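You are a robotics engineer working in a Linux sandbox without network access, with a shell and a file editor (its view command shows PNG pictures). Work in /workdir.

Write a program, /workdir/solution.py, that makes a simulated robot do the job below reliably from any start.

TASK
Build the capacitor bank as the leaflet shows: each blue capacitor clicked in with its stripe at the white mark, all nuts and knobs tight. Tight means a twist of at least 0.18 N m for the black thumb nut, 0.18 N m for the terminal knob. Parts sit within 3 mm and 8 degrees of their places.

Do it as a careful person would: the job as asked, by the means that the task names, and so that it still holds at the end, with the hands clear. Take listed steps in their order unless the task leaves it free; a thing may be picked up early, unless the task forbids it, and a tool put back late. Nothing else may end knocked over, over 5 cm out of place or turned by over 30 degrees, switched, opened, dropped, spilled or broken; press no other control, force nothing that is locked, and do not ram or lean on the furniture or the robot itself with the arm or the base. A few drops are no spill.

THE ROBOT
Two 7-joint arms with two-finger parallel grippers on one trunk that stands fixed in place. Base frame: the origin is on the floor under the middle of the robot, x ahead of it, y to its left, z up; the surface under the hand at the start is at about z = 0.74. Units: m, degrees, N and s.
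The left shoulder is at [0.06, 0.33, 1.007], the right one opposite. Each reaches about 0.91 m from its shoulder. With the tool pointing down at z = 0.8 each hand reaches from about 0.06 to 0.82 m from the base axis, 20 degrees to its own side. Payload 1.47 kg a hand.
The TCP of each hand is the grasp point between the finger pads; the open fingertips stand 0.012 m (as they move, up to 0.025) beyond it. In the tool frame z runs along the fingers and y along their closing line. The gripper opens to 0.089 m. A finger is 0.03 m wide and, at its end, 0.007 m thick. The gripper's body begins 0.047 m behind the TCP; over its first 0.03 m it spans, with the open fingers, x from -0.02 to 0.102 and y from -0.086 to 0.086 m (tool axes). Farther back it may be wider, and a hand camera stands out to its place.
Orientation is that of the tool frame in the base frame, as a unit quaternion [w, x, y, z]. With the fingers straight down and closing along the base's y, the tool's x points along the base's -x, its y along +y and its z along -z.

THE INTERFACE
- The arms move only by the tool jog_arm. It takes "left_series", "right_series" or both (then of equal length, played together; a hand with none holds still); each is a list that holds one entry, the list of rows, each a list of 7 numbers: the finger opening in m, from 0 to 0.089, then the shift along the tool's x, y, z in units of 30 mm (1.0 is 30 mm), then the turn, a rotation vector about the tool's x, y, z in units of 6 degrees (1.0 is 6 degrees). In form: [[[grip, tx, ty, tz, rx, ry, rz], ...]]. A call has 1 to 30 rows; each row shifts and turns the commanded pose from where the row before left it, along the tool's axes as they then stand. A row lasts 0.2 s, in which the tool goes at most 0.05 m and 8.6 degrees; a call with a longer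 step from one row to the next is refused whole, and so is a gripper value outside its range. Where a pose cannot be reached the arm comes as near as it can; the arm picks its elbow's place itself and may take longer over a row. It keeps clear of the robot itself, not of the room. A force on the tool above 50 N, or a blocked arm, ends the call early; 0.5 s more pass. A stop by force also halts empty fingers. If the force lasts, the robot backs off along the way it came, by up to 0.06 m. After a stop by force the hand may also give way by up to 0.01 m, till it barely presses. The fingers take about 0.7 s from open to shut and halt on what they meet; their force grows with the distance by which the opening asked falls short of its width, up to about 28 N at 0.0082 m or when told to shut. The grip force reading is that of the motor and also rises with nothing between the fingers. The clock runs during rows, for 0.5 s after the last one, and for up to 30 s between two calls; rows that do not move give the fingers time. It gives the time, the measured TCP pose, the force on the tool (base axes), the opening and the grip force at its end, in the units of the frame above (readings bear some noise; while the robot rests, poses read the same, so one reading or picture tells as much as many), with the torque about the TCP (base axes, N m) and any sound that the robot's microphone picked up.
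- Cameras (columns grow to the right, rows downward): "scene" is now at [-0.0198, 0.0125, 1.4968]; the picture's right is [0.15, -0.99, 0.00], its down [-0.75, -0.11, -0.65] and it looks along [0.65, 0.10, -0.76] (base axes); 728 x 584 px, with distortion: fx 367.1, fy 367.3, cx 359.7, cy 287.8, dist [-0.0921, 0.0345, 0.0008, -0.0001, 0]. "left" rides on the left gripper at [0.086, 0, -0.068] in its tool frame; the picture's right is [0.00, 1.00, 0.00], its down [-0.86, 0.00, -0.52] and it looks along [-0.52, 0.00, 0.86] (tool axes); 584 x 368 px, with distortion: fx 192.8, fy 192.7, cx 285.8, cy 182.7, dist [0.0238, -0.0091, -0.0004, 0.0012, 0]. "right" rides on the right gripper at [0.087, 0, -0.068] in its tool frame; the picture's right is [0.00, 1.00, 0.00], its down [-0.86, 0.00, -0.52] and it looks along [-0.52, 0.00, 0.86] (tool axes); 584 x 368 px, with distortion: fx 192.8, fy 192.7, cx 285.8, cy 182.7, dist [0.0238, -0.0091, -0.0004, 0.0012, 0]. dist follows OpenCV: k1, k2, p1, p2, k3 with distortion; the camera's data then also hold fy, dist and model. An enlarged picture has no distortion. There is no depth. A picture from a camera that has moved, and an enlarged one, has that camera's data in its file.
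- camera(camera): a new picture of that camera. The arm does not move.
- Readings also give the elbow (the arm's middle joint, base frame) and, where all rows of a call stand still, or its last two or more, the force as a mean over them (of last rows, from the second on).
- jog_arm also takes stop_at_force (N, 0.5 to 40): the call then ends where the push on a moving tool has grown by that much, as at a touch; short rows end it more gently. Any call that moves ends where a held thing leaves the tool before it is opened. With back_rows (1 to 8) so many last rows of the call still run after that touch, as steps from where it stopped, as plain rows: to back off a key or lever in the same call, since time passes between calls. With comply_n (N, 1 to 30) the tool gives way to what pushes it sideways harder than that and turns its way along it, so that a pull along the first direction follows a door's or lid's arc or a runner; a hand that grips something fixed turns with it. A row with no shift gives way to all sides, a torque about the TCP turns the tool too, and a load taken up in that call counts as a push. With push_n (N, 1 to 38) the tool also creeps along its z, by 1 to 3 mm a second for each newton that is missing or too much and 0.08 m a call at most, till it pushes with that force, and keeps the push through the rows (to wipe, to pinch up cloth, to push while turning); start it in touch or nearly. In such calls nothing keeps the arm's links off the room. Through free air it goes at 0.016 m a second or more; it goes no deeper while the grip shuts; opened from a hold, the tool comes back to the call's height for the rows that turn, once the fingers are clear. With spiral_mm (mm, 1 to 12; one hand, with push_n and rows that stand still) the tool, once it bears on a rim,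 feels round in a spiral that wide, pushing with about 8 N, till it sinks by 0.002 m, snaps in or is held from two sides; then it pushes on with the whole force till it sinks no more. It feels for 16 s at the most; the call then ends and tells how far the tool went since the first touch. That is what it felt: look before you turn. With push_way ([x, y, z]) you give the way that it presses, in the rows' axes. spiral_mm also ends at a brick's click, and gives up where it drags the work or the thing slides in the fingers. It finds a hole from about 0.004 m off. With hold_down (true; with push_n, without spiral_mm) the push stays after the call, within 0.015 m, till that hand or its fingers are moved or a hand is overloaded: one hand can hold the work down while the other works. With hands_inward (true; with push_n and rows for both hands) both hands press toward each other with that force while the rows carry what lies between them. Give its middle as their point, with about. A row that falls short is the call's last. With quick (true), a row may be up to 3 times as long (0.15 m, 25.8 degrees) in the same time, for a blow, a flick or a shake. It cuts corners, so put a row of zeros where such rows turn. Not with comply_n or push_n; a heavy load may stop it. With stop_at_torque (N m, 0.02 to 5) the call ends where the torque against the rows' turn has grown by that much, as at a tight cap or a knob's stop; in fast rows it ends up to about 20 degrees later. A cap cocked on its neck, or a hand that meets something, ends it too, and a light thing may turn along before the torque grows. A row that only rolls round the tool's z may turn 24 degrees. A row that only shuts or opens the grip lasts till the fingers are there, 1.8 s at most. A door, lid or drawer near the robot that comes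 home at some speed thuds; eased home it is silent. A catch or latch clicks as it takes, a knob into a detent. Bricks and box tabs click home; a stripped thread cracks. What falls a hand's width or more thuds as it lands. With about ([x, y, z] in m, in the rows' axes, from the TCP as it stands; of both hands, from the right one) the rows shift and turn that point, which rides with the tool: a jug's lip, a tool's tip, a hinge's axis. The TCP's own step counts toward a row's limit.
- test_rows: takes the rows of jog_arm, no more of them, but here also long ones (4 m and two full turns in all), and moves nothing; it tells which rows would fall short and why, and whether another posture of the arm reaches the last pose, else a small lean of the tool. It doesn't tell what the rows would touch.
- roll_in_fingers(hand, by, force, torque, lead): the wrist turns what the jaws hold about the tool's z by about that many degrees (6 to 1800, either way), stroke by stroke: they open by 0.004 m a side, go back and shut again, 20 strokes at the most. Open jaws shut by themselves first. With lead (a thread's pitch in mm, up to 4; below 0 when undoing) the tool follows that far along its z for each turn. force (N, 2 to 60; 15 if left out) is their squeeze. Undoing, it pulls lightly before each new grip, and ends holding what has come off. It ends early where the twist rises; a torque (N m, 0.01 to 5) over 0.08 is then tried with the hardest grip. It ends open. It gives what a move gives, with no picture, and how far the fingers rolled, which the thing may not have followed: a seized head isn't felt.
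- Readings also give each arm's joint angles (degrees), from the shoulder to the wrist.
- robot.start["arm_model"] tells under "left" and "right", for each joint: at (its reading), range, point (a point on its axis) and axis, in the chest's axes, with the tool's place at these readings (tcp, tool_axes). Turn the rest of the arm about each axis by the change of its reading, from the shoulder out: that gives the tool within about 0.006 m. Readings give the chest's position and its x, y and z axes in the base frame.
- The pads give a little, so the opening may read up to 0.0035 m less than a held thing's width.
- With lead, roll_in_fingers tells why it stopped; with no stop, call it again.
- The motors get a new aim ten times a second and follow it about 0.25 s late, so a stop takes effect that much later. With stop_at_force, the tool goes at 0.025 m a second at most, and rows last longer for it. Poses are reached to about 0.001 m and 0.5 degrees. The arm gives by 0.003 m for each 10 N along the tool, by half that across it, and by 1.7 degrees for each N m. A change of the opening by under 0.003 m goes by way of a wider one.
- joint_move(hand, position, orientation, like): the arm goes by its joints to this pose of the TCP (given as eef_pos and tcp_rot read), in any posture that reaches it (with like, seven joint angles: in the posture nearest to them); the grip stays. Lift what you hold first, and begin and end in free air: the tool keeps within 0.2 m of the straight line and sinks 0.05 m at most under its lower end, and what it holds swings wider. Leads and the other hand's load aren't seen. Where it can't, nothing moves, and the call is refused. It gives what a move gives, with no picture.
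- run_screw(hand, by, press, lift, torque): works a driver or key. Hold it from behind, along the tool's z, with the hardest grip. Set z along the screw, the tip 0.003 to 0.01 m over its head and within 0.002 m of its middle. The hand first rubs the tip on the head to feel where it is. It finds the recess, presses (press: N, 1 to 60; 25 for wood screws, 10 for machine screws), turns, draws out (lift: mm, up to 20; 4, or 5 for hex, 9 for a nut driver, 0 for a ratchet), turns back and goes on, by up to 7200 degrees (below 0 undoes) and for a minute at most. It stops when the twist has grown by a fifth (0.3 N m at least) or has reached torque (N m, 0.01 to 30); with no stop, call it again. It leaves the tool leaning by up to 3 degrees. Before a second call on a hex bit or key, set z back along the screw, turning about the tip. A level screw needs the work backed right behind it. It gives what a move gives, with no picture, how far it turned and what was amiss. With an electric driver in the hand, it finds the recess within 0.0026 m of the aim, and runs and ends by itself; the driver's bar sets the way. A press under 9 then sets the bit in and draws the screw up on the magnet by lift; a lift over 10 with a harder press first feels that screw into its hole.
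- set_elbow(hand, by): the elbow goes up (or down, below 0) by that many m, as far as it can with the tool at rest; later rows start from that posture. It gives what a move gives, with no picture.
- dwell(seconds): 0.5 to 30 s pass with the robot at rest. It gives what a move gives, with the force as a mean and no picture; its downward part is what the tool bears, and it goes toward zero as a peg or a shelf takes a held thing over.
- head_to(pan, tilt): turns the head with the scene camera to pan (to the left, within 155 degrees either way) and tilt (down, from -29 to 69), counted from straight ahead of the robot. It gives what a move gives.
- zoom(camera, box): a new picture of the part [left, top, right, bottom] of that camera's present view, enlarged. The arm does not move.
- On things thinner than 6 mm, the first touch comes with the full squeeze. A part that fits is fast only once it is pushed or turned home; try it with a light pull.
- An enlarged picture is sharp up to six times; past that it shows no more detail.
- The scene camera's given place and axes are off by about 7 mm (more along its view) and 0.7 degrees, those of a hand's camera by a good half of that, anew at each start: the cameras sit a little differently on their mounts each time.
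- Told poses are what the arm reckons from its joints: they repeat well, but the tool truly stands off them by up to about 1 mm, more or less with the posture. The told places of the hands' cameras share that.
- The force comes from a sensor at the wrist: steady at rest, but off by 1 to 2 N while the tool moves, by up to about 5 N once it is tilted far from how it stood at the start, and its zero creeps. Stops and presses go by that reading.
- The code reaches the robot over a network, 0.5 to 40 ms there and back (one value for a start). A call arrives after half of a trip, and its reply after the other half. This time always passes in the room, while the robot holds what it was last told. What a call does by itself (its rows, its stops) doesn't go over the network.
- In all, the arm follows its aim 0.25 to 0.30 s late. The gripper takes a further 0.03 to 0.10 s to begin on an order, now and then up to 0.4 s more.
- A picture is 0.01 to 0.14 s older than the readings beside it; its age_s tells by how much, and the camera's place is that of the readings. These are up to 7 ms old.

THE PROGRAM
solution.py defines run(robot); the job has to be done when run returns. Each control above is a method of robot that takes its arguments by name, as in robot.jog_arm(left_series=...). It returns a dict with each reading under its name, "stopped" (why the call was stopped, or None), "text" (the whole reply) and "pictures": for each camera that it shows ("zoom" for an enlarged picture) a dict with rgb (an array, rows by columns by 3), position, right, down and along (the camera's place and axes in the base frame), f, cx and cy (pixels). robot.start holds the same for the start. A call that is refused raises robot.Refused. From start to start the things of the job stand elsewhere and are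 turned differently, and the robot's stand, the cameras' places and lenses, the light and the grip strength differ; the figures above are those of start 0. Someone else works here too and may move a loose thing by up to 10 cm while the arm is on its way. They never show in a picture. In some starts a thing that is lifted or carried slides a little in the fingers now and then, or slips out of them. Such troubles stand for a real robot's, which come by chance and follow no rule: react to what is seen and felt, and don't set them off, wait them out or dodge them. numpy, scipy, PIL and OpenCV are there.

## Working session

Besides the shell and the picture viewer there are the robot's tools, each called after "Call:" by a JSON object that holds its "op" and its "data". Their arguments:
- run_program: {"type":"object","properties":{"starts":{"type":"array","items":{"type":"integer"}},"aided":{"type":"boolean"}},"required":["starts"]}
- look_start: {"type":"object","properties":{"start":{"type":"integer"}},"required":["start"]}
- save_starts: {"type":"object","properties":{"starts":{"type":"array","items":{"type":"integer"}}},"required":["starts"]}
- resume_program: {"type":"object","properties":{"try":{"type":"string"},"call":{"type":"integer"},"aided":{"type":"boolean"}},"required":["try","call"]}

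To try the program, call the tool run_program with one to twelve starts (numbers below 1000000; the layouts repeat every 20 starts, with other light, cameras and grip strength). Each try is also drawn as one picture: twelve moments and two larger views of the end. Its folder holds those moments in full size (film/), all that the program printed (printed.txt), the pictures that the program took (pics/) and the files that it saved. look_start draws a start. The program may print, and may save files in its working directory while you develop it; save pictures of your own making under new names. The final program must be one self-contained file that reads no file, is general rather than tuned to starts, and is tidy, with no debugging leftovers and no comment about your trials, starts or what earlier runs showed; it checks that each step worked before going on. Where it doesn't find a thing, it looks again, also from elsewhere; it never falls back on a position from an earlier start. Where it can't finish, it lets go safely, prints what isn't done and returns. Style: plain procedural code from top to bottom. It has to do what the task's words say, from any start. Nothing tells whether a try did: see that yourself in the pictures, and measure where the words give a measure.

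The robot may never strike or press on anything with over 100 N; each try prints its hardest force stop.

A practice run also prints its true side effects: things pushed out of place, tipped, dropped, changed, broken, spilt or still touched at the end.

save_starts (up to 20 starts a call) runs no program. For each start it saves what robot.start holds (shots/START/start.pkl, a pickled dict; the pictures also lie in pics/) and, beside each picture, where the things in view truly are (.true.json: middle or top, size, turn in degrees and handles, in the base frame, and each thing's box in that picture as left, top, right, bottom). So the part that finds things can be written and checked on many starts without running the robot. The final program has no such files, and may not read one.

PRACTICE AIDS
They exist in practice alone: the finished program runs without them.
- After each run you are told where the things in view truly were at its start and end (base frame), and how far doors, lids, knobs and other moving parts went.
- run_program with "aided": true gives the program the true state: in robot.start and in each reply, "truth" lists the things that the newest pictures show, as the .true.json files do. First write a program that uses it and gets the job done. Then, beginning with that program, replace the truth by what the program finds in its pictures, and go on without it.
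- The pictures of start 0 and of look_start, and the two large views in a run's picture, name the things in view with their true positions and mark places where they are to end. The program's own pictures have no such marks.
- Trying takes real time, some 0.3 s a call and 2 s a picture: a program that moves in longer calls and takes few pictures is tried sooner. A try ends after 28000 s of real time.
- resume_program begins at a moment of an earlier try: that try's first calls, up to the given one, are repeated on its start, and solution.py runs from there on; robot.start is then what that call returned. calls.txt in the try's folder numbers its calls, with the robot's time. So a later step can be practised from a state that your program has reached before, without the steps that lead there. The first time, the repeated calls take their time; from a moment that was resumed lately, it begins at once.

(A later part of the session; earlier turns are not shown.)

```bash
cd /workdir/dev; cat src/b_see.py
```

```text
# ---------------------------------------------------------------- pictures

def new_view(rgb, camera, focal, centre, cover=()):
    """A picture with maps of how well it fits each material; cover lists the point sets whose hulls hide the bench."""
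    smooth = cv2.GaussianBlur(rgb.astype(np.float32), (0, 0), 0.7)
    view = {"rgb": smooth, "pose": camera, "f": focal, "centre": np.array(centre, float)}
    view["open"] = 1 - painted(view, cover, 1.5)
    clipped = ramp(smooth, 245, 255) * ramp(smooth.min(2, keepdims=True), 245, 225)
    red, green, blue = cv2.split(smooth + 8 + 40 * clipped)
    r, b, light = np.log(red / green), np.log(blue / green), np.maximum(np.maximum(red, green), blue)
    grey = ramp(r, -0.36, -0.24) * ramp(r, 0.2, 0.1) * ramp(b, -0.24, -0.14) * ramp(b, 0.3, 0.2)
    teal = ramp(r, -0.3, -0.42) * ramp(b, 0.2, 0.1)
    dim = light / np.average(light, weights=teal + 1e-3)
    dark = np.maximum(ramp(dim, 0.62, 0.48) * ramp(r, -0.66, -0.5), ramp(dim, 0.36, 0.26))
    dark *= ramp(abs(b), 0.3, 0.2) * ramp(r, 0.3, 0.15)
    shares = {
        "blue": ramp(b, 0.15, 0.3),
        "red": ramp(r, 0.35, 0.6) * ramp(b, -0.4, -0.25),
        "copper": ramp(r, -0.05, 0.1) * ramp(b, -0.1, -0.25),
        "yellow": ramp(r, -0.35, -0.2) * ramp(r, 0.35, 0.2) * ramp(b, -0.14, -0.24),
        "black": dark,
        "grey": grey * ramp(dim, 0.35, 0.48) * ramp(dim, 1.15, 0.95),
        "white": grey * ramp(dim, 0.8, 1.0),
        "green": teal * (1 - dark) * ramp(b, -0.24, -0.34),
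        "teal": teal * (1 - dark) * ramp(b, -0.34, -0.24),
    }
    view["fits"] = np.array([np.max([fit * shares[colour] for colour, fit in looks.items()], axis=0)
                             for looks in LOOKS.values()])
    return view


def ramp(values, zero, one):
    return np.clip((values - zero) / (one - zero), 0, 1)


def project(view, points):
    local = placed(inv(view["pose"]), points)
    depth = np.maximum(local[..., 2], 1)
    return view["f"] * local[..., :2] / depth[..., None] + view["centre"], depth


def in_picture(view, pixels, margin=0):
    height, width = view["rgb"].shape[:2]
    return ((pixels >= margin) & (pixels <= (width - 1 - margin, height - 1 - margin))).all(-1)


def sample(image, pixels):
    pixels = pixels.astype(np.float32)
    return cv2.remap(image, pixels[..., 0], pixels[..., 1], cv2.INTER_LINEAR, borderMode=cv2.BORDER_REPLICATE)


def point_at(view, pixel, height):
    ray = view["pose"][:3, :3] @ np.r_[(np.asarray(pixel) - view["centre"]) / view["f"], 1]
    return view["pose"][:3, 3] + ray * (height - view["pose"][2, 3]) / min(ray[2], -0.05)


def painted(view, hulls, margin):
    """A mask of the pixels that these point sets, grown by the margin, cover."""
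    mask = np.zeros(view["rgb"].shape[:2], np.uint8)
    for points in hulls:
        pixels, depth = project(view, points)
        if depth.min() > 8:
            hull = cv2.convexHull(pixels.round().astype(np.int32))
            cv2.fillConvexPoly(mask, hull, 1)
            cv2.polylines(mask, [hull], True, 1, 1 + round(2 * margin * view["f"] / depth.mean()))
    return mask.astype(np.float32)


def hulls_of(things):
    return [placed(thing["pose"], corners(solid)) for thing in things for solid in SOLIDS[thing["kind"]]]


def bench_to_picture(view):
    (cx, cy), focal = view["centre"], view["f"]
    return np.array([[focal, 0, cx], [0, focal, cy], [0, 0, 1]]) @ inv(view["pose"])[:3, [0, 1, 3]]


def render(view, things):
    """For each pixel, the material that these things on the bench would show there, and one over its depth."""
    (height, width), (backdrop, to_backdrop) = view["rgb"].shape[:2], WORLD["backdrop"]
    materials = cv2.warpPerspective(backdrop, bench_to_picture(view) @ inv(to_backdrop), (width, height),
                                    flags=cv2.INTER_NEAREST, borderValue=MATERIALS.index("mat"))
    nearness = np.zeros((height, width), np.float32)
    xs, ys = ((np.arange(size, dtype=np.float32) - centre) / view["f"]
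              for size, centre in zip((width, height), view["centre"].tolist()))
    for thing in things:
        camera = inv(thing["pose"]) @ view["pose"]
        for solid in SOLIDS[thing["kind"]]:
            pixels, _ = project(view, placed(thing["pose"], corners(solid)))
            (x0, y0), (x1, y1) = np.clip([pixels.min(0), pixels.max(0) + 2], 0, (width, height)).astype(int)
            normals, offsets = faces(solid)
            gaps = offsets - normals @ camera[:3, 3] + 1e-6
            if x0 < x1 and y0 < y1 and gaps.min() < 0:
                slopes = (normals @ camera[:3, :3] / gaps[:, None]).astype(np.float32)[:, :, None, None]
                planes = slopes[:, 0] * xs[x0:x1] + (slopes[:, 1] * ys[y0:y1, None] + slopes[:, 2])
                entry = planes[gaps < 0].min(0)
                hit = (entry > planes[gaps > 0].max(0)) & (entry > nearness[y0:y1, x0:x1])
                nearness[y0:y1, x0:x1][hit], materials[y0:y1, x0:x1][hit] = entry[hit], MATERIALS.index(solid[3])
    return materials, nearness


GRID_LOW, GRID_SHAPE = np.array([-100, -1100]), (2200, 1400)


def height_map(things, margin=0):
    """The top of these things, grown by the margin, over each square mm of the bench. Studs are always grown."""
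    heights = np.zeros(GRID_SHAPE, np.int16)
    for points in sorted(hulls_of(things), key=lambda points: points[:, 2].max()):
        hull = cv2.convexHull((points[:, :2] - GRID_LOW).round().astype(np.int32))
        cv2.fillConvexPoly(heights, hull, round(points[:, 2].max()))
        grown = max(margin, 3 * (np.ptp(hull, axis=0).max() < 8))
        if grown:
            cv2.polylines(heights, [hull], True, round(points[:, 2].max()), 2 * grown)
    return heights


def height_at(heights, points):
    cells = np.clip((points[..., :2] - GRID_LOW).round().astype(int), 0, np.array(GRID_SHAPE[::-1]) - 1)
    return heights[cells[..., 1], cells[..., 0]]


def in_sight(view, points, heights):
    """Which points are in the picture with nothing before them. Low things like the cups don't count."""
    pixels, _ = project(view, points)
    rays = view["pose"][:3, 3] - points
    path = points[:, None] + (rays / norm(rays, axis=1)[:, None])[:, None] * np.arange(3, 90, 2)[:, None]
    blocked = (height_at(heights, path) > np.maximum(path[..., 2], 25)).any(1)
    return in_picture(view, pixels, 4) & ~blocked & (sample(view["open"], pixels[None])[0] > 0.9)


# ---------------------------------------------------------------- finding things by their colours

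def evidence(view, kind, others):
    """What a view says for a thing of this kind, besides the others.

    For each of its materials, "gain" is how much better that fits a pixel than what the others would show
    there, and "scope" how much better it could fit at best.
    """
    materials, nearness = render(view, others)
    scale = view["f"] / max(view["pose"][2, 3], 100)
    slack = np.ones((2 * round(0.6 * scale + 0.5) + 1,) * 2, np.uint8)
    expected = {MATERIALS[k]: cv2.dilate((materials == k).astype(np.uint8), slack).astype(np.float32)
                for k in np.flatnonzero(np.bincount(materials.ravel()))}
    known = np.max([mask * view["fits"][MATERIALS.index(other)] for other, mask in expected.items()], axis=0)
    gain, scope = np.zeros((2, *view["fits"].shape), np.float32)
    for k in np.unique(SKIN[kind][:, 7].astype(int)):
        colour = next(iter(LOOKS[MATERIALS[k]]))
        better = view["fits"][k] - (0.6 if kind == "leaflet" else known)
        gain[k] = cv2.GaussianBlur(better * view["open"], (0, 0), 0.2 * PITCH[kind] * scale)
        alike = np.max([mask * LOOKS[other].get(colour, 0) for other, mask in expected.items()], axis=0)
        scope[k] = view["open"] * (1 - alike)
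    return {"view": view, "gain": gain, "scope": scope, "nearness": nearness}


def agreement(kind, poses, proofs, layer="gain"):
    """For each pose, the sum of that layer over the pixels that the thing would cover, and their number."""
    points, normals, areas, materials = np.split(SKIN[kind], (3, 6, 7), 1)
    total, covered = np.zeros(len(poses)), np.zeros(len(poses)) + 1e-6
    for proof in proofs:
        view, (height, width) = proof["view"], proof["nearness"].shape
        seen = (inv(view["pose"]) @ poses).astype(np.float32)
        x, y, depth = np.moveaxis(seen[:, :3, :3] @ points.T.astype(np.float32) + seen[:, :3, 3:], 1, 0)
        camera = -(seen[:, :3, :3] * seen[:, :3, 3:]).sum(1)
        depth = np.maximum(depth, 10)
        weights = np.maximum(camera @ normals.T - (normals * points).sum(1), 0) * areas[:, 0] / (depth * depth * depth)
        columns, rows = (view["f"] * along / depth + centre + 0.5
                         for along, centre in zip((x, y), view["centre"].tolist()))
        cells = np.clip(rows, 0, height - 1).astype(int) * width + np.clip(columns, 0, width - 1).astype(int)
        shown = (columns > 0) & (columns < width) & (rows > 0) & (rows < height)
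        shown &= (depth - 3) * proof["nearness"].take(cells) < 1
        total += (weights * shown * proof[layer].take(cells + materials[:, 0].astype(int) * height * width)).sum(1)
        covered += weights.sum(1)
    return total, covered


def search_pose(kind, seeds, proofs, scatter, on_bench=True, rounds=14):
    """The pose near the seeds that fits the evidence best, and its score.

    The score is its share of what could agree, less the share of its colour round it.
    The scatter of the trial shifts and turns, in base axes, shrinks from round to round.
    """
    best = np.array(seeds)
    for k in range(rounds):
        steps = RANDOM.normal(size=(len(best), 240 // len(best) + 12, 6)) * scatter * 0.06 ** (k / (rounds - 1))
        steps[:, 0] = 0
        middles = placed(best, [MIDDLE[kind]])
        trials = motion(steps) @ best[:, None]
        trials[..., :3, 3] += middles + steps[..., :3] - placed(trials, [MIDDLE[kind]])[..., 0, :]
        lowest = placed(trials, CORNERS[kind])[..., 2].min(-1)
        trials[..., 2, 3] -= lowest if on_bench else np.minimum(lowest, 0)
        total = agreement(kind, trials.reshape(-1, 4, 4), proofs)[0].reshape(steps.shape[:2])
        order = np.argsort(-total.max(1))[:max(1, int(len(best) * 0.75))]
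        best = trials[order, total.argmax(1)[order]]
    scope, covered = agreement(kind, best[:1], proofs, "scope")
    hulls, main = hulls_of([{"kind": kind, "pose": best[0]}]), MATERIALS.index(MAIN_MATERIAL[kind])
    halos = [proof["gain"][main][painted(proof["view"], hulls, 8) > painted(proof["view"], hulls, 3)]
             for proof in proofs]
    halo = (kind in STOCK) * np.maximum(np.concatenate(halos + [[0]]), 0).mean()
    return best[0], total.max() / max(scope[0], 0.3 * covered[0]) - halo


def seeds_at(kind, point, upright=True):
    """Poses of a part about this point: upright ones, or ones on each of its sides."""
    turns = [(0, 0)] if upright else [(0, 0), (180, 0), (90, 0), (-90, 0), (0, 90), (0, -90)]
    yaws = range(0, 360, 30 if upright else 60)
    return [pose(*point, yaw) @ motion([0, 0, 0, *turn, 0]) @ pose(*-MIDDLE[kind]) for turn in turns for yaw in yaws]


def blobs(kind, proofs):
    """The views and middles of the patches of the kind's main material, those of the most fitting size first."""
    main, found = MATERIALS.index(MAIN_MATERIAL[kind]), []
    expected = SKIN[kind][SKIN[kind][:, 7] == main, 6].sum() / 4
    for proof in proofs:
        view = proof["view"]
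        _, _, stats, centres = cv2.connectedComponentsWithStats((proof["gain"][main] > 0.35).astype(np.uint8))
        for area, centre in zip(stats[1:, 4], centres[1:]):
            point = point_at(view, centre, 15)
            ratio = area * (project(view, [point])[1][0] / view["f"]) ** 2 / expected
            near = min(norm(point - shoulder) for shoulder in SHOULDER.values()) < 1000 or kind == "board"
            rolled_on = WORLD["slipped"] and kind in ROUND and point[0] > WORLD["outline"][:, 0].mean()
            if ratio > 0.08 and near and room_to_edge(point) > (-30 if rolled_on else 8):
                found.append((abs(np.log(ratio)), view, centre))
    return [entry[1:] for entry in sorted(found, key=lambda entry: entry[0])]


# ---------------------------------------------------------------- measuring things by their edges

def find_edges(view, edges, at, window):
    """For edge samples, the strongest fitting step of colour within the window across each."""
    points, outward = placed(at, edges[:, :3]), edges[:, 3:6] @ at[:3, :3].T
    pixels, depth = project(view, points)
    along = project(view, points + 0.1 * np.cross(at[:3, 2], outward))[0] - pixels
    along /= norm(along, axis=1)[:, None] + 1e-9
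    across = along[:, ::-1] * (1, -1)
    across *= np.sign(((project(view, points + 0.1 * outward)[0] - pixels) * across).sum(1))[:, None]
    reach = np.maximum(window * view["f"] / depth, 2)
    pitch = np.maximum(reach / 16, 0.35)
    offsets = np.arange(-20, 21) * pitch[:, None]
    line = pixels[:, None] + offsets[..., None] * across[:, None]
    profile = sum(sample(view["rgb"], line + k * along[:, None]) for k in (-1.5, 0, 1.5)) / 3
    change, offsets, weights = profile[:, :-4] - profile[:, 4:], offsets[:, 2:-2], edges[:, None, 6:9]
    slope = np.where(weights.any(2), (change * weights).sum(2), 0.6 * norm(change, axis=2))
    peak = (slope * np.exp(-0.5 * (offsets / reach[:, None]) ** 2))[:, 1:-1].argmax(1) + 1
    rows = np.arange(len(edges))
    before, top, after = (slope[rows, peak + k] for k in (-1, 0, 1))
    vertex = 0.5 * (before - after) / np.minimum(before - 2 * top + after, -1e-6)
    offset = offsets[rows, peak] + pitch * np.clip(vertex, -0.5, 0.5)
    found = (top > 6) & (top >= before) & (top >= after)
    return edges[found, :3], (pixels + offset[:, None] * across)[found], across[found]


def fit_edges(kind, start, views, heights, doubt, axes=np.eye(3), windows=(3, 2, 1, 0.6, 0.5)):
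    """Refines a pose, whose shifts and turns in these axes are in doubt by that much.

    Returns the pose, the share of visible edge samples that fit it, and the doubt that remains.
    """
    pivot, change, at = frame(axes, start[:3, 3]), np.zeros(6), start
    for window in windows:
        matches, expected = [], 0
        for view in views:
            points, outward = placed(at, EDGES[kind][:, :3]), EDGES[kind][:, 3:6] @ at[:3, :3].T
            facing = ((view["pose"][:3, 3] - points) * outward).sum(1) * EDGES[kind][:, 9] >= 0
            edges = EDGES[kind][facing & in_sight(view, points, heights)]
            expected += len(edges)
            if len(edges):
                matches.append((view, *find_edges(view, edges, at, window)))
        for _ in range(3):
            normal, slope, fitting = np.diag(1 / np.square(doubt)), -change / np.square(doubt), 0
            for view, points, targets, across in matches:
                world = placed(at, points)
                pixels, depth = project(view, world)
                inward = -((pixels - view["centre"]) * across).sum(1) / view["f"]
                pull = np.c_[across, inward] @ view["pose"][:3, :3].T @ axes * (view["f"] / depth)[:, None]
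                jacobian = np.c_[pull, np.radians(np.cross((world - at[:3, 3]) @ axes, pull))]
                misses = ((targets - pixels) * across).sum(1)
                noise = np.maximum(0.3 * window * view["f"] / depth, 0.45)
                weights = 0.25 / (noise ** 2 + misses ** 2)
                normal += jacobian.T @ (jacobian * weights[:, None])
                slope += jacobian.T @ (misses * weights)
                fitting += (abs(misses) < 2 * noise).sum()
            change = change + np.linalg.solve(normal, slope)
            at = pivot @ motion(change) @ inv(pivot) @ start
    return at, fitting / max(expected, 20), np.sqrt(np.diag(inv(normal)))


def top_of_capacitor(view, at, radii):
    """The colours on circles about a capacitor's top, by radius and by degree from its x."""
    angles = np.radians(np.arange(360))
    xs, ys = np.outer(radii, np.cos(angles)), np.outer(radii, np.sin(angles))
    points = np.stack([xs, ys, np.full(xs.shape, 50)], -1)
    return sample(view["rgb"], project(view, placed(at, points))[0])


def turned_to_stripe(view, at):
    """The capacitor's pose turned so that its white sector is at -y, and how clearly that shows."""
    colours = top_of_capacitor(view, at, np.arange(11, 16)).mean(0) + 8
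    whiteness = np.log(colours[:, 0] / colours[:, 2])
    sector = np.convolve(np.tile(whiteness, 3), np.ones(45) / 45, "same")[360:720]
    peak = sector.argmax()
    return at @ pose(yaw=peak + 90), sector[peak] - np.roll(sector, -peak)[50:310].max()


def turned_to_cross(view, at):
    """The capacitor's pose turned by the least angle that lays its axes on the cross in its top."""
    shade = top_of_capacitor(view, at, np.arange(2.5, 6.1, 0.5)).sum(2)
    arms = (shade / shade.mean(1)[:, None]).mean(0).reshape(4, 90).mean(0)
    return at @ pose(yaw=(np.convolve(np.tile(arms, 3), np.hanning(13), "same")[90:180].argmin() + 45) % 90 - 45)


def turned_to_label(view, at):
    """The snubber's pose turned so that the longer line of its label is at -y."""
    xs, ys = np.meshgrid(np.arange(-17, 17.1, 0.5), np.arange(-9, 9.1, 0.5))
    shade = sample(view["rgb"], project(view, placed(at, np.stack([xs, ys, np.full(xs.shape, 34)], -1)))[0])[..., 0]
    ink = 1 - shade / cv2.morphologyEx(shade + 1, cv2.MORPH_CLOSE, np.ones((9, 9)))
    return at @ pose(yaw=180 * ((np.maximum(ink - 0.08, 0) * np.sign(ys) * xs ** 2).sum() > 0))


# ---------------------------------------------------------------- what stands on the bench

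THINGS = []
MISSES = []
FAILED_PICKS = []
WORLD = {"backdrop": (np.full((1, 1), MATERIALS.index("mat"), np.uint8), np.eye(3)),
         "heard": None, "clicks": 0, "searched": False, "slipped": False, "whim": 0}


def board_pose():
    return WORLD["board"]["pose"]


def whim(count=None):
    """Random costs that grow with the setbacks, so that what failed is tried another way."""
    return RANDOM.random(count) * WORLD["whim"]


def things_but(*left_out):
    return [thing for thing in THINGS if not any(thing is other for other in left_out)]


def loose(kind=None):
    return [thing for thing in THINGS
            if thing["kind"] in STOCK and "seat" not in thing and kind in (None, thing["kind"])]


def seated(kind):
    return [thing for thing in THINGS if "seat" in thing and thing["kind"] == kind]


def forget(thing):
    THINGS[:] = things_but(thing)


def give_up(thing):
    """Forgets a part that wasn't where it was seen. What shows near there counts for less from then on."""
    forget(thing)
    MISSES.append((thing["kind"], middle_of(thing)))


def missing(kind):
    return STOCK[kind] - sum(thing["kind"] == kind for thing in THINGS)


def room_to_edge(point):
    return cv2.pointPolygonTest(WORLD["outline"], (float(point[0]), float(point[1])), True)


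def find_bench(view):
    """Notes the outline of the mat, the board and the leaflet. Tells whether the board was there."""
    red, green, _ = cv2.split(view["rgb"] + 8)
    mask = ((view["fits"][MATERIALS.index("mat")] > 0.55) & (red < 0.64 * green)).astype(np.uint8)
    mask = cv2.morphologyEx(mask, cv2.MORPH_OPEN, np.ones((5, 5)))
    contours, _ = cv2.findContours(mask, cv2.RETR_EXTERNAL, cv2.CHAIN_APPROX_SIMPLE)
    if not contours:
        return False
    hull = cv2.convexHull(max(contours, key=cv2.contourArea))[:, 0]
    rim = np.array([point_at(view, pixel, 0)[:2] for pixel in hull], np.float32)
    WORLD["outline"] = cv2.boxPoints(cv2.minAreaRect(rim))
    proofs = [evidence(view, "board", [])]
    fits = [search_pose("board", seeds_at("board", point_at(view, pixel, 14)), proofs, (15, 15, 0, 0, 0, 12))
            for _, pixel in blobs("board", proofs)[:2]]
    at, share = max(fits, key=lambda fit: fit[1], default=(None, 0))
    if share < 0.4:
        return False
    at, _, _ = fit_edges("board", at, [view], height_map([]), (5, 5, 0.01, 0.01, 0.01, 2), windows=(6, 4, 3, 2))
    WORLD["board"] = {"kind": "board", "pose": at}
    seeds = [pose(at[0, 3] + x, at[1, 3] + y, 0, -90) for x in (250, 300, 350, 400) for y in range(-240, 241, 80)]
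    proofs = [evidence(view, "leaflet", [WORLD["board"]])]
    at, share = search_pose("leaflet", seeds, proofs, (30, 30, 0, 0, 0, 8), rounds=24)
    THINGS[:] = [WORLD["board"]] + [{"kind": "leaflet", "pose": at}] * bool(share > 0.3)
    return True


def on_mat(thing):
    return corners_of(thing)[:, 2].min() < 1.5


def over_board(point, margin=2):
    return bool((abs(placed(inv(board_pose()), [point])[0, :2]) < (116 + margin, 96 + margin)).all())


def recheck(view, radius=np.inf):
    """Follows the parts on the mat that this view shows within the radius. Forgets any that is gone, and tells so."""
    count = len(THINGS)
    for thing in filter(on_mat, loose()):
        kind, at = thing["kind"], thing["pose"]
        pixels, _ = project(view, corners_of(thing))
        if norm(middle_of(thing)[:2] - view["pose"][:2, 3]) > radius or not in_picture(view, pixels).all():
            continue
        proofs = [evidence(view, kind, things_but(thing))]
        if np.divide(*agreement(kind, at[None], proofs, "scope"))[0] > 0.55:
            found, share = search_pose(kind, [at], proofs, (3, 3, 0, 0, 0, 4), rounds=8)
            if share < 0.3:
                forget(thing)
            elif share > 0.6:
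                thing["pose"] = found
    return len(THINGS) < count


def discover(views, radius=np.inf):
    """Adds the missing parts that these views show within the radius, at rough poses.

    Once a part has slipped, what shows in line with the board may lie on it, and takes two views.
    """
    for upright, least in ((True, 0.7), (True, 0.5), (False, 0.4)):
        for kind in STOCK:
            while missing(kind) > 0:
                proofs, fits = [evidence(view, kind, THINGS) for view in views], []
                for view, pixel in blobs(kind, proofs):
                    point = point_at(view, pixel, MIDDLE[kind][2])
                    over = [place for place in (point_at(view, pixel, height) for height in (30, 55, 85))
                            if WORLD["slipped"] and over_board(place, 5)]
                    if (len(fits) > 2 + len(views) or norm(point[:2] - view["pose"][:2, 3]) > radius
                            or over and (upright or len(views) < 2)):
                        continue
                    if upright:
                        fit = search_pose(kind, seeds_at(kind, point), proofs, (10, 10, 0, 0, 0, 15))
                    else:
                        seeds = sum((seeds_at(kind, place, False) for place in [point, *over]), [])
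                        fit = search_pose(kind, seeds, proofs, (8, 8, 6, 15, 15, 15), not over, 18)
                    middle = placed(fit[0], [MIDDLE[kind]])[0]
                    misses = sum(kind == other and norm(middle - place) < 40 for other, place in MISSES)
                    if over or not over_board(middle):
                        fits.append((fit[0], fit[1] - 0.12 * misses))
                        if fits[-1][1] > 0.8:
                            break
                at, share = max(fits, key=lambda fit: fit[1], default=(None, 0))
                if share < least:
                    break
                THINGS.append({"kind": kind, "pose": at})


def note_backdrop(view):
    """With every part found, notes the bench's own yellow and black marks, so that none passes for a lost part."""
    backdrop, bare = render(view, [])[0], painted(view, hulls_of(THINGS), 25) == 0
    for kind in ("nut", "strap"):
        material = MATERIALS.index(MAIN_MATERIAL[kind])
        marks = bare & (evidence(view, kind, THINGS)["gain"][material] > 0.2)
        backdrop[cv2.morphologyEx(marks.astype(np.uint8), cv2.MORPH_CLOSE, np.ones((7, 7))) > 0] = material
    WORLD["backdrop"] = backdrop, bench_to_picture(view)


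def mosaic(tiles):
    """One picture from enlarged parts of the same view, with its focal length and centre."""
    focal = min(tile["f"] for tile in tiles)
    spans = np.array([[(np.array(corner) - (tile["cx"], tile["cy"])) / tile["f"] * focal
                       for corner in ((0, 0), tile["rgb"].shape[1::-1])] for tile in tiles])
    centre = -spans[:, 0].min(0)
    size = (spans[:, 1].max(0) + centre).astype(int)
    rgb = np.zeros((size[1], size[0], 3), np.uint8)
    for tile, span in zip(tiles, spans):
        warp = np.c_[np.eye(2) * focal / tile["f"], span[0] + centre]
        cv2.warpAffine(np.ascontiguousarray(tile["rgb"]), warp, tuple(size), rgb, borderMode=cv2.BORDER_TRANSPARENT)
    return rgb, focal, centre
```

```bash
cd /workdir/dev; cat src/c_move.py
```

```text
# ---------------------------------------------------------------- moving the arms

ARMS = {hand: {"grip": 89.0, "held": None, "exact": False, "parked": False} for hand in SHOULDER}
OTHER_HAND = {"left": "right", "right": "left"}
PARK = {"left": tool_pose((200, 720, 280), 70), "right": tool_pose((200, -720, 280), -70)}
PARK_JOINTS = (-65, -12, 0, 121, 0, 71, 0)
OVER_ALL = 92


class Setback(Exception):
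    """A step went wrong, and what is on the bench has to be looked at again."""


def call(control, **arguments):
    reply = getattr(WORLD["robot"], control)(**arguments)
    WORLD["readings"].update(reply)
    for sound in re.findall("snap|pop", str(reply.get("heard"))):
        WORLD["heard"], WORLD["clicks"] = sound, WORLD["clicks"] + (1 if sound == "snap" else -1)
    return reply


def told(hand):
    w, x, y, z = WORLD["readings"][hand + "_tcp_rot"]
    position = np.array(WORLD["readings"][hand + "_eef_pos"]) * 1000 - BENCH
    return frame(Rotation.from_quat([x, y, z, w]).as_matrix(), position)


def upward_force(hand):
    return WORLD["readings"][hand + "_force"][2]


def opening(hand):
    return WORLD["readings"][hand + "_gripper_width"] * 1000


def raised(at, height):
    return pose(z=height) @ at


def wrist_of(hand, tools):
    """How far out the wrist is against the arm's length, and the angle of the last joint."""
    wrist = tools[..., :3, 3] - 247 * tools[..., :3, 2] - SHOULDER[hand]
    radius = norm(wrist[..., :2], axis=-1)
    forearm = np.stack([wrist[..., 0], wrist[..., 1], -0.27 * radius], -1)
    hinge = np.cross(tools[..., :3, 2], forearm)
    turn = np.degrees(np.arctan2(-(tools[..., :3, 0] * hinge).sum(-1), (tools[..., :3, 1] * hinge).sum(-1)))
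    return np.where(radius > 190, np.hypot(radius - 76, wrist[..., 2]) - 630, np.inf), turn


def reachable(hand, tools, lift=0, spare=0):
    """Whether the hand gets to these tool poses, and to the same ones lifted."""
    beyond, turn = wrist_of(hand, tools)
    return (np.maximum(beyond, wrist_of(hand, raised(tools, lift))[0]) < -spare) & (abs(turn) < 158)


@functools.cache
def hand_points(width, pitch):
    """Points on the hand's surface and along its rims, in the tool frame."""
    solids = hand_solids(width)
    points = [skin(solids, 2 * pitch)[:, :3]]
    for outline, z0, z1, _ in solids:
        for start, end in zip(outline, np.roll(outline, -1, 0)):
            rim = np.linspace(start, end, int(norm(end - start) / pitch) + 1, endpoint=False)
            points += [np.c_[rim, np.full(len(rim), z)] for z in (z0, z1)]
    return np.vstack(points)


def headroom(tools, points, heights):
    """The least height of these tool points over what is under them."""
    world = placed(tools, points)
    return (world[..., 2] - height_at(heights, world)).min(-1)


def rows_to(start, path, grip, pace):
    rows = []
    for goal in path:
        whole = step_of(inv(start) @ goal)
        count = int(max(norm(whole[:3]) / pace, norm(whole[3:]) / 8.4)) + 1
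        shares = motion(np.outer(np.arange(count + 1) / count, whole))
        for before, after in zip(shares, shares[1:]):
            step = step_of(inv(before) @ after)
            rows.append([float(value) for value in (grip / 1000, *step[:3] / 30, *step[3:] / 6)])
        start = goal
    return rows


def glide(hand, path, grip=None, pace=48, **options):
    """Moves the tool through these poses and tells why it stopped, if it did."""
    arm = ARMS[hand]
    arm["grip"], arm["parked"] = arm["grip"] if grip is None else float(np.clip(grip, 0, 89)), False
    rows, arm["aim"] = rows_to(arm["aim"], path, arm["grip"], pace), path[-1]
    for first in range(0, len(rows), 30):
        stopped = call("jog_arm", **{hand + "_series": [rows[first:first + 30]]}, **options)["stopped"]
        if stopped:
            break
    if stopped or "push_n" in options:
        arm["aim"], arm["exact"] = told(hand), False
    held = arm["held"]
    if held and ("left the tool" in (stopped or "") or opening(hand) < 1.2):
        arm["held"], WORLD["lost at"], WORLD["slipped"] = None, told(hand)[:3, 3], True
        raise Setback(f"the {held['kind']} slipped out")
    if held and abs(opening(hand) - held["width"]) > 7:
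        held["width"], held["askew"], WORLD["slipped"] = opening(hand), True, True
        raise Setback(f"the {held['kind']} has turned in the fingers")
    return stopped


def elbow_drift(hand):
    """How far the joints are from the posture with the elbow upright."""
    joints, tool = np.array(WORLD["readings"][hand + "_joint angles"]), told(hand)
    upright = -np.sign(SHOULDER[hand][1]) * direction(tool[:3, 3] - 247 * tool[:3, 2] - SHOULDER[hand])
    return np.array([joints[0] - upright, 0, joints[2], 0, 0, 0, 0])


def move_joints(hand, goal, like):
    x, y, z, w = Rotation.from_matrix(goal[:3, :3]).as_quat()
    call("joint_move", hand=hand, position=((goal[:3, 3] + BENCH) / 1000).tolist(),
         orientation=[float(value) for value in (w, x, y, z)], like=[float(angle) for angle in like])
    ARMS[hand].update(aim=goal, exact=True)


def settle(hand):
    """In free air, makes the arm's own aim the same as the one noted here, and brings an empty arm's elbow upright."""
    arm = ARMS[hand]
    for _ in range(5):
        drift = elbow_drift(hand) * (not arm["held"] and lean_of(arm["aim"]) > 145)
        move_joints(hand, arm["aim"], WORLD["readings"][hand + "_joint angles"] - np.clip(drift, -30, 30))
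        if not 15 < abs(elbow_drift(hand)).max() < abs(drift).max():
            break


def untwist(hand):
    """If the empty arm's wrist or elbow has flipped over, takes it back to its plain posture at its parking place."""
    arm, joints = ARMS[hand], WORLD["readings"][hand + "_joint angles"]
    if joints[5] < 5 or abs(joints[4]) > 110 or abs(elbow_drift(hand)).max() > 85:
        glide(hand, [raised(arm["aim"], max(230 - arm["aim"][2, 3], 1))])
        arm["aim"], arm["exact"] = told(hand), False
        with contextlib.suppress(WORLD["robot"].Refused):
            move_joints(hand, PARK[hand], PARK_JOINTS)


def home_in(hand, goal):
    """Goes to a pose close by, then takes out the sideways error that the arm still tells."""
    glide(hand, [goal])
    miss = (goal - told(hand))[:2, 3]
    if 0.35 < norm(miss) < 4:
        glide(hand, [pose(*miss) @ goal])
    return pose(*(ARMS[hand]["aim"] - goal)[:2, 3])


def danger(height, room):
    """What each mm of carrying costs, this much higher than need be and this near the bench's edge."""
    return height / 12 + np.maximum(90 - room, 0) / 6


def low_track(hand, ends, heights, radius):
    """The corners of the least dangerous way for a carried part of this radius."""
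    disc = cv2.getStructuringElement(cv2.MORPH_ELLIPSE, (2 * int(radius / 5) + 1,) * 2)
    tops = cv2.dilate(heights[::5, ::5], disc)[::3, ::3]
    spots = GRID_LOW + 15 * np.stack(np.indices(tops.shape)[::-1], -1).reshape(-1, 2)
    outline = ((WORLD["outline"] - GRID_LOW) / 15).round().astype(np.int32)
    bench = cv2.fillConvexPoly(np.zeros(tops.shape, np.uint8), outline, 1)
    costs = 1 + danger(tops, 15 * cv2.distanceTransform(bench, cv2.DIST_L2, 3)).ravel()
    costs += 50 * (abs(norm(spots - SHOULDER[hand][:2], axis=1) - 465) > 225)
    cells = np.arange(tops.size).reshape(tops.shape)
    here = np.tile(cells[:-1, 1:-1].ravel(), 4)
    there = here + np.repeat([1, tops.shape[1] - 1, tops.shape[1], tops.shape[1] + 1], len(here) // 4)
    tolls = (costs[here] + costs[there]) * norm(spots[here] - spots[there], axis=1)
    links = coo_matrix((tolls, (here, there)), (tops.size,) * 2)
    first, last = (norm(spots - end, axis=1).argmin() for end in ends)
    onward, track = dijkstra(links, False, last, True)[1], [first]
    while onward[track[-1]] >= 0:
        track.append(onward[track[-1]])
    return cv2.approxPolyDP(spots[track].astype(np.float32), 12, False)[1:-1, 0]


def route(hand, start, goal, points, heights, detour=None):
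    """Poses from over start to over goal that keep the tool's points above the heights, or None.

    With a detour, a part is being carried: that goes round things rather than over them.
    """
    leans = [step_of(inv(tool_pose((0, 0, 0), heading_of(end))) @ end)[3:] for end in (start, goal)]
    turn, (first, last) = wrap(heading_of(goal) - heading_of(start)), (start[:2, 3], goal[:2, 3])
    joint, carrying = WORLD["readings"][hand + "_joint angles"][6] * np.sign(SHOULDER[hand][1]), detour is not None
    tracks = [[(1 - pull) * (first + last) / 2 + pull * SHOULDER[hand][:2]] for pull in (0, 0.2, 0.4, -0.6)]
    best = np.inf, None
    spins = turn, turn - np.copysign(360, turn)
    for vias, spin, timing in itertools.product([detour] * carrying + tracks, spins, range(4)):
        track = np.array([first, *vias, last])
        covered = np.r_[0, norm(np.diff(track, axis=0), axis=1).cumsum()]
        keys = np.c_[track, covered / (covered[-1] + 1e-6)]
        if timing:
            pivot = (0, len(track) // 2, len(track) - 1)[timing - 1]
            keys = np.c_[np.insert(track, pivot, track[pivot], 0), np.arange(len(track) + 1) > pivot]
        keys[-1, 2] = 1
        swing = np.hypot(spin, norm(leans[1] - leans[0])) * 5.7
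        lengths = np.maximum(norm(np.diff(keys[:, :2], axis=0), axis=1), swing * np.diff(keys[:, 2])) + 1e-6
        if lengths.sum() > best[0]:
            continue
        counts = 4 * (lengths // 44 + 1).astype(int)
        along = np.r_[0, np.repeat(lengths / counts, counts).cumsum()]
        x, y, share = (np.interp(along, np.r_[0, lengths.cumsum()], keys[:, k]) for k in range(3))
        zero = np.zeros((len(along), 3))
        tools = (motion(np.c_[x, y, zero, heading_of(start) + spin * share]) @ tool_pose((0, 0, 0), 0)
                 @ motion(np.c_[zero, leans[0] + np.outer(share, leans[1] - leans[0])]))
        turns = np.unwrap(wrist_of(hand, raised(tools, start[2, 3]))[1], period=360)
        turns += 360 * round((joint - turns[0]) / 360) * (abs(turns[0]) > 160)
        if abs(turns).max() > max(166, abs(turns[0]) + 3):
            continue
        need = -headroom(tools, points, heights)
        end = max(need[-1], goal[2, 3])
        need = np.where(abs(along[:, None] - along) < 30, need, -np.inf).max(1)
        need[0], need[-1] = max(need[0], start[2, 3]), max(need[-1], end)
        need = np.minimum(np.maximum.accumulate(need), np.maximum.accumulate(need[::-1])[::-1])
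        z = tools[:, 2, 3] = (need - (1 if carrying else 0.4) * abs(along[:, None] - along)).max(1)
        cost = along[-1] + 4 * (z.max() - max(start[2, 3], goal[2, 3]))
        if carrying:
            rooms = np.array([room_to_edge(spot) for spot in zip(x, y)])
            cost += danger(np.maximum(z - start[2, 3] - 21, 0), rooms)[1:] @ np.diff(along)
        if cost < best[0] and wrist_of(hand, tools)[0].max() < max(4, wrist_of(hand, start)[0]):
            best = cost, [*tools[::4], raised(goal, end - goal[2, 3])]
    return best[1]


def way_to(hand, start, goal, held=None, grip=89, others=THINGS):
    """An empty hand goes over everything; a held part is carried as low as is safe. One askew may point any way."""
    heights = height_map(others, 9)
    if held:
        slips = [pose(z=20, yaw=turn) for turn in range(0, 360, 45)] if "askew" in held else [pose()]
        part = placed(np.array(slips) @ held["grasp"], SKIN[held["kind"]][:, :3])
        points = np.vstack([hand_points(round(held["width"]), 12), *part])
        detour = low_track(hand, (start[:2, 3], goal[:2, 3]), heights, min(SIZE[held["kind"]] + 12, 60))
        return route(hand, start, goal, points, heights + 21, detour)
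    return route(hand, start, goal, hand_points(round(grip), 12), np.maximum(heights + 12, OVER_ALL))


def with_halts(start, path):
    """The path with halts at its corners, which the lagging arm would cut."""
    out, before = [], np.zeros(3)
    for at in path:
        move = (at - start)[:3, 3]
        if norm(move) > 3:
            out += [start] * 2 * bool(move @ before < 0.6 * norm(move) * norm(before))
            before = move
        if not np.allclose(at, start, atol=0.01):
            out, start = out + [at], at
    return out + [path[-1]] * (not out)


def rise(hand):
    """Lifts an empty hand straight out from among the things."""
    arm = ARMS[hand]
    lift = OVER_ALL - placed(arm["aim"], hand_points(round(arm["grip"]), 12))[:, 2].min()
    if lift > 1:
        glide(hand, [raised(arm["aim"], lift)])
    if not arm["exact"]:
        settle(hand)


def travel(hand, goal, grip=89):
    """Takes the hand to the goal, or to the lowest free place above it. A grip is checked at the board's rim."""
    arm = ARMS[hand]
    if not arm["held"]:
        if goal is not PARK[hand]:
            park(OTHER_HAND[hand])
        rise(hand)
        untwist(hand)
    path = way_to(hand, arm["aim"], goal, arm["held"], grip)
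    if path is None:
        raise Setback(f"the {hand} hand has no free way")
    legs = itertools.groupby(with_halts(arm["aim"], path), lambda at: bool(arm["held"]) and over_board(at[:3, 3], 25))
    for _, leg in legs:
        stopped = glide(hand, list(leg), None if arm["held"] else grip)
        if stopped:
            break
    miss = step_of(inv(arm["aim"]) @ told(hand))
    if stopped or norm(miss[:3]) > 12 or norm(miss[3:]) > 4:
        arm["aim"], arm["exact"] = told(hand), False
        raise Setback(f"the {hand} hand did not get through: {stopped}")
    drifted = not arm["held"] and abs(elbow_drift(hand)).max() > 15
    if drifted or not arm["exact"] or norm(miss[:3]) > 2.5 or norm(miss[3:]) > 1.2:
        settle(hand)


def park(hand):
    if not ARMS[hand]["parked"]:
        travel(hand, PARK[hand])
        ARMS[hand]["parked"] = True


def arm_agrees(hand, goals):
    """Asks the arm whether it can go on through these poses, by way of the ones between."""
    park(OTHER_HAND[hand])
    start, rows = ARMS[hand]["aim"], []
    for goal in goals:
        path = route(hand, start, goal, np.zeros((1, 3)), np.zeros(GRID_SHAPE, np.int16))
        if path is None:
            return False
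        for at in path[3:-1:3] + path[-1:]:
            step, start = step_of(inv(start) @ at), at
            rows.append([float(value) for value in (0.08, *step[:3] / 30, *step[3:] / 6)])
    try:
        return not any("fall short" in key for key in call("test_rows", **{hand + "_series": [rows]}))
    except WORLD["robot"].Refused:
        return False
```

```bash
cd /workdir/dev; cat src/d_look.py
```

```text
# ---------------------------------------------------------------- looking

LENS = {}


def camera_of(picture):
    axes = np.column_stack([picture[axis] for axis in ("right", "down", "along")])
    return frame(axes, np.array(picture["position"]) * 1000 - BENCH)


def hand_view(hand):
    lens = LENS[hand]
    return {"pose": told(hand) @ lens["mount"] @ lens["fix"], "f": lens["f"], "centre": lens["centre"]}


def look(hand, points=None, margin=8):
    """A view from a hand's camera, enlarged about these points if any are given."""
    size, held = LENS[hand]["size"], ARMS[hand]["held"]
    middle, half = size / 2, size / 2
    if points is not None:
        pixels, depth = project(hand_view(hand), points)
        extent = np.ptp(pixels, axis=0) / 2 + margin * LENS[hand]["f"] / depth.min()
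        half = size * np.clip((extent / size).max(), 0.1, 0.5)
        middle = np.clip((pixels.min(0) + pixels.max(0)) / 2, half, size - half)
    box = [int(value) for value in (*(middle - half), *(middle + half))]
    picture = call("zoom", camera=hand, box=box)["pictures"]["zoom"]
    cover = [placed(told(hand), corners(solid)) for solid in hand_solids(opening(hand))[3:]]
    cover.append(placed(told(hand), corners(block(-22, 25, -86, 86, -62, -47, "black"))))
    if held:
        cover += hulls_of([{"kind": held["kind"], "pose": told(hand) @ held["grasp"]}])
    camera = camera_of(picture) @ LENS[hand]["fix"]
    return new_view(picture["rgb"], camera, picture["f"], (picture["cx"], picture["cy"]), cover)


def scene_view():
    for hand in ARMS:
        park(hand)
    width, height = LENS["scene"]["size"]
    boxes = [[int(left * width), int(0.2 * height), int((left + 0.51) * width), int(0.71 * height)]
             for left in (0, 0.49)]
    tiles = [call("zoom", camera="scene", box=box)["pictures"]["zoom"] for box in boxes]
    rgb, focal, centre = mosaic(tiles)
    return new_view(rgb, camera_of(tiles[0]) @ LENS["scene"]["fix"], focal, centre)


def nearest_hand(point):
    return min(ARMS, key=lambda hand: norm(point[:2] - SHOULDER[hand][:2]) + 120 * ARMS[hand]["parked"])


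def bearing(hand, point):
    return direction(point - SHOULDER[hand])


def go_and_face(hand, point, heading=None, distance=195):
    """Takes the hand to where its camera sees the point from that far, as near that heading as it can."""
    heading = heading_of(ARMS[hand]["aim"]) if heading is None else heading
    options = []
    for turn, tilt, off_axis in itertools.product(range(-180, 180, 20), (0, 20, 40, -20), (25, 5, -8)):
        sight = distance * np.array([-np.sin(np.radians(off_axis)), 0, np.cos(np.radians(off_axis))])
        tool = tool_pose(point, heading + turn, tilt) @ pose(*-(LENS[hand]["mount"][:3, 3] + sight))
        cost = abs(turn) + 1.2 * abs(tilt) - off_axis + RANDOM.random() * min(WORLD["whim"], 90)
        options.append((cost, raised(tool, max(0, OVER_ALL + 20 - tool[2, 3]))))
    heights = height_map(THINGS, 20)
    for _, tool in sorted(options, key=lambda option: option[0]):
        if reachable(hand, tool, 10) and headroom(tool, hand_points(89, 12), heights) > 12:
            return travel(hand, tool)
    raise Setback(f"the {hand} camera can't get to see that place")


def set_board(at):
    WORLD["board"]["pose"] = pose(*at[:2, 3], 0, direction(at[:2, 0]))
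    for thing in THINGS:
        if "seat" in thing:
            thing["pose"] = board_pose() @ thing["seat"]


def board_seeds():
    return [pose(x, y) @ board_pose() for x, y in itertools.product(range(-100, 101, 50), repeat=2)]


def sight_board(view, search=True):
    """Measures the board anew, and tells whether this view showed it."""
    heights = height_map(THINGS)
    fits = [fit_edges("board", board_pose(), [view], heights, (4, 4, 0.7, 0.1, 0.1, 1.5), windows=windows)
            for windows in ((2, 1, 0.6, 0.5), (5, 4, 3, 2, 1.4, 1, 0.6, 0.5))]
    at, share, doubt = max(fits, key=lambda fit: fit[1])
    if share < 0.4 and search:
        proofs, before = [evidence(view, "board", loose())], board_pose()
        set_board(search_pose("board", board_seeds(), proofs, (25, 25, 0, 0, 0, 8), rounds=18)[0])
        if sight_board(view, False):
            return True
        set_board(before)
    if share < 0.4 or doubt[:2].max() > 1:
        return False
    set_board(at)
    return True


def calibrate():
    """Finds how the hand cameras sit on their mounts, from views of the board all round."""
    board, sightings = WORLD["board"], []
    for hand in ARMS:
        for turn, aside in ((-135, 95), (-45, -95), (45, 95), (135, -95)):
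            heading = bearing(hand, board["pose"][:3, 3]) + turn
            go_and_face(hand, placed(pose(*board["pose"][:2, 3], 20, heading), [(0, aside, 0)])[0], heading, 235)
            view = look(hand)
            rough, _ = search_pose("board", [board["pose"]] * 4, [evidence(view, "board", [])], (15, 15, 0, 0, 0, 3))
            heights = height_map([{"kind": "board", "pose": rough}])
            at, share, _ = fit_edges("board", rough, [view], heights, (5, 5, 8, 1, 1, 2),
                                     windows=(5, 3, 2, 1, 0.6, 0.5))
            if share > 0.45:
                sightings.append((hand, view, at))
                set_board(at)
    if any(sum(seen == hand for seen, _, _ in sightings) < 2 for hand in ARMS):
        raise Setback("a hand camera did not find the board")
    marks = EDGES["board"][::12, :3]

    def misses(values):
        fixes = dict(zip(ARMS, motion(values[3:].reshape(2, 6))))
        truly = placed(pose(values[0], values[1], 0, values[2]), marks)
        out = [project(dict(view, pose=view["pose"] @ fixes[hand]), truly)[0] - project(view, placed(at, marks))[0]
               for hand, view, at in sightings]
        return np.r_[np.ravel(out), values[3:] / np.tile([5, 5, 5, 0.5, 0.5, 0.5], 2)]

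    first = np.r_[board["pose"][:2, 3], direction(board["pose"][:2, 0]), np.zeros(12)]
    solved = least_squares(misses, first, loss="soft_l1")
    if np.percentile(abs(solved.fun), 90) > 1.5:
        raise Setback("the views of the board do not agree")
    set_board(pose(solved.x[0], solved.x[1], 0, solved.x[2]))
    for hand, fix in zip(ARMS, motion(solved.x[3:].reshape(2, 6))):
        LENS[hand]["fix"] = LENS[hand]["fix"] @ fix


def get_bearings():
    """Finds everything on the bench and sets the cameras right by the board."""
    for pan, tilt in ((0, 52), (0, 42), (20, 52), (-20, 52)):
        call("head_to", pan=pan, tilt=tilt)
        view = scene_view()
        if find_bench(view):
            break
    else:
        raise Setback("the board is not in sight")
    seen = fit_edges("board", board_pose(), [view], height_map(THINGS), (5, 5, 8, 0.6, 0.6, 2), windows=(5, 3, 2, 2))[0]
    calibrate()
    measured = board_pose()
    correction = inv(view["pose"]) @ measured @ inv(seen) @ view["pose"]
    if norm(correction[:3, 3]) < 40:
        LENS["scene"]["fix"] = LENS["scene"]["fix"] @ correction
    view = scene_view()
    find_bench(view)
    if norm((board_pose() - measured)[:2, 3]) < 10:
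        set_board(measured)
    discover([view])
    recheck(view)
    if all_there():
        note_backdrop(view)


def survey():
    """Looks over the whole bench for what has moved or is missing."""
    view = scene_view()
    proofs = [evidence(view, "board", loose())]
    at, share = search_pose("board", board_seeds(), proofs, (25, 25, 0, 0, 0, 10), rounds=18)
    if share > 0.3 and norm((at - board_pose())[:2, 3]) > 12:
        set_board(at)
    recheck(view)
    discover([view])


def all_there():
    return not any(missing(kind) for kind in STOCK)


def look_round(point, turns):
    """Looks for missing parts about this point, from one side after the other."""
    hand, views = nearest_hand(point), []
    for turn in sorted(turns, key=lambda turn: abs(turn - wrap(heading_of(ARMS[hand]["aim"]) - bearing(hand, point)))):
        if not all_there() and room_to_edge(point) > -30:
            with contextlib.suppress(Setback):
                go_and_face(hand, point, bearing(hand, point) + turn, 215)
                views.append(look(hand))
                sight_board(views[-1], over_board(point, 60))
                recheck(views[-1], 280)
                discover(views, 280)


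def search_bench(thorough):
    """Looks for missing parts: where one was lost, from the head, then all round the board and over the bench."""
    if "lost at" in WORLD:
        point = np.r_[WORLD.pop("lost at")[:2], 20]
        look_round(point, (-120, 0, 120) if over_board(point, 60) else (0,))
    if not all_there():
        survey()
    for point in placed(board_pose(), [(-70, 0, 20), (70, 0, 20)]):
        look_round(point, (-135, -45, 45, 135))
    if thorough:
        for y, x in itertools.product(range(-500, 501, 200), (350, 550, 750)):
            look_round(np.array([x, y, 0.0]), (0,))


def measure_upright(hand, thing, view):
    """Measures a part that should stand upright on the mat, and tells whether it does."""
    kind, others = thing["kind"], things_but(thing)
    proofs = [evidence(view, kind, others)]
    at, share = search_pose(kind, [thing["pose"]] * 3, proofs, (3, 3, 0, 0, 0, 60 if kind == "capacitor" else 4))
    upside_down = turned_about(kind, at, 180, 0)
    if share < 0.5 or (kind in THREADED and search_pose(kind, [upside_down], proofs, (2, 2, 0, 0, 0, 0))[1] > share):
        return False
    doubt, windows = (3, 3, 0.01, 0.01, 0.01, 0.01 if kind in ROUND else 3), (2 + SIZE[kind] / 20, 3, 2, 1, 0.6, 0.6)
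    at, share, _ = fit_edges(kind, at, [view], height_map(others), doubt, windows=windows)
    thing["pose"] = pose(*at[:2, 3], 0, direction(at[:2, 0]))
    return share > 0.35 and (kind != "capacitor" or read_stripe(hand, thing, view))


def read_stripe(hand, thing, view):
    """Finds a capacitor's turn by the white sector on its top, from other sides too if the top glares."""
    for turn in (None, 0, 110, -110):
        if turn is not None:
            go_and_face(hand, middle_of(thing), bearing(hand, middle_of(thing)) + turn)
            view = look(hand, corners_of(thing))
        heights = height_map(things_but(thing))
        at, _, _ = fit_edges("capacitor", thing["pose"], [view], heights, (1, 1, 0.01, 0.01, 0.01, 0.01))
        at, contrast = turned_to_stripe(view, at)
        if contrast > 0.15:
            thing["pose"] = turned_to_cross(view, at)
            return True
    return False


def measure_anyhow(hand, thing, view):
    """Measures a part that may lie in any way and on anything, from three sides. Tells whether it is there."""
    kind, others, views = thing["kind"], things_but(thing), [view]
    for turn in (110, -110):
        point, axis = middle_of(thing), thing["pose"][:3, 2]
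        start = wrap(direction(views[0]["pose"][:2, 3] - point[:2]) - bearing(hand, point))
        endwise = kind == "capacitor" and abs(axis[2]) < 0.5 and not over_board(point)
        aside = bearing(hand, point) + np.clip(wrap(start + turn), -150, 150)
        go_and_face(hand, point, direction(turn * axis) + 15 if endwise else aside)
        views.append(look(hand, corners_of(thing), 30))
        proofs = [evidence(view, kind, others) for view in views]
        seeds = [thing["pose"]] * 4 + seeds_at(kind, point, False)
        at, _ = search_pose(kind, seeds, proofs, (8, 8, 12, 15, 15, 15), False, 20)
        thing["pose"] = turned_about(kind, at, 180 * (at[:3, 2] @ axis < 0), 0)
    sides = [[turned_about(kind, at, flip, yaw) for yaw in range(0, 360, 45)] for flip in (0, 180)]
    fits = [search_pose(kind, seeds, proofs, (2, 2, 2, 6, 6, 8), False, 18) for seeds in sides]
    at, share = max(fits, key=lambda fit: agreement(kind, fit[0][None], proofs)[0])
    if placed(at, CORNERS[kind])[:, 2].min() < 2.5:
        at, share = search_pose(kind, [at], proofs, (1, 1, 0, 3, 3, 3))
    if kind == "strap" and lean_of(at) > 90:
        at = turned_about(kind, at, 180, 0)
    if lean_of(at) < 15:
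        fine, fitting, _ = fit_edges(kind, at, views, height_map(others), (2, 2, 2, 4, 4, 0.01 if kind in ROUND else 3))
        at = fine if fitting > 0.3 else at
    thing["pose"] = pose(*at[:2, 3], 0, direction(at[:2, 0])) if at[2, 3] < 2.5 and lean_of(at) < 4 else at
    if kind == "capacitor" and lean_of(at) < 15 and share > 0.3:
        read_stripe(hand, thing, views[-1])
    return share > 0.3


def inspect(hand, thing, heading=None):
    """Goes over a loose part and measures it. Tells whether it is still there."""
    go_and_face(hand, middle_of(thing), heading)
    view = look(hand)
    sight_board(view, False)
    if recheck(view, 280):
        discover([view], 280)
    if any(other is thing for other in THINGS):
        view = look(hand, corners_of(thing), 20)
        upright = lean_of(thing["pose"]) < 10 and on_mat(thing)
        if (upright and measure_upright(hand, thing, view)) or measure_anyhow(hand, thing, view):
            if thing["kind"] == "snubber" and lean_of(thing["pose"]) < 10:
                thing["pose"] = turned_to_label(view, thing["pose"])
            return True
        give_up(thing)
    return False


def measure_held(hand, least_slide):
    """Measures how the held part sits in the fingers, and tells whether it could. A slide under the least is none."""
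    held, tool = ARMS[hand]["held"], told(hand)
    kind, at = held["kind"], told(hand) @ held["grasp"]
    view = look(hand, np.vstack([placed(raised(at, slide), CORNERS[kind]) for slide in (0, -12)]), 3)
    view["open"][:] = 1
    doubt = np.array([1.5, 1, 3, 0.2, 1.5, 0.01 if kind in ROUND else 1.5])
    flat, best = np.zeros(GRID_SHAPE, np.int16), (None, 0, None)
    for pitch in (0, 5, -5):
        for side, slide in itertools.product((0, 2.5, -2.5), (0, 3, 6, 9, 12, 15, 18, -3, -6)):
            start = tool @ motion([0, side, slide, 0, pitch, 0]) @ held["grasp"]
            found = fit_edges(kind, start, [view], flat, doubt, tool[:3, :3], (2, 1, 0.6, 0.6))
            best = max(best, found, key=lambda fit: fit[1])
            if best[1] > 0.75:
                break
        if best[1] > 0.5:
            break
    if best[1] < 0.35:
        return False
    found, middle = best[0], placed(best[0], [MIDDLE[kind]])[0]
    slide, ray = (middle - placed(at, [MIDDLE[kind]])[0]) @ tool[:3, 2], middle - view["pose"][:3, 3]
    if abs(slide) < least_slide:
        found = pose(*-ray * slide / (ray @ tool[:3, 2])) @ found
    grasp = inv(tool) @ (turned_to_cross(view, found) if kind == "capacitor" else found)
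    # The fingers centre what they hold, so a sideways offset is the camera's own.
    offset = placed(grasp, [(FITTING[kind]["along"], 0, MIDDLE[kind][2])])[0, 1] * (best[1] > 0.5)
    held["grasp"], LENS[hand]["fix"] = pose(y=-offset) @ grasp, pose(x=-offset) @ LENS[hand]["fix"]
    return True
```

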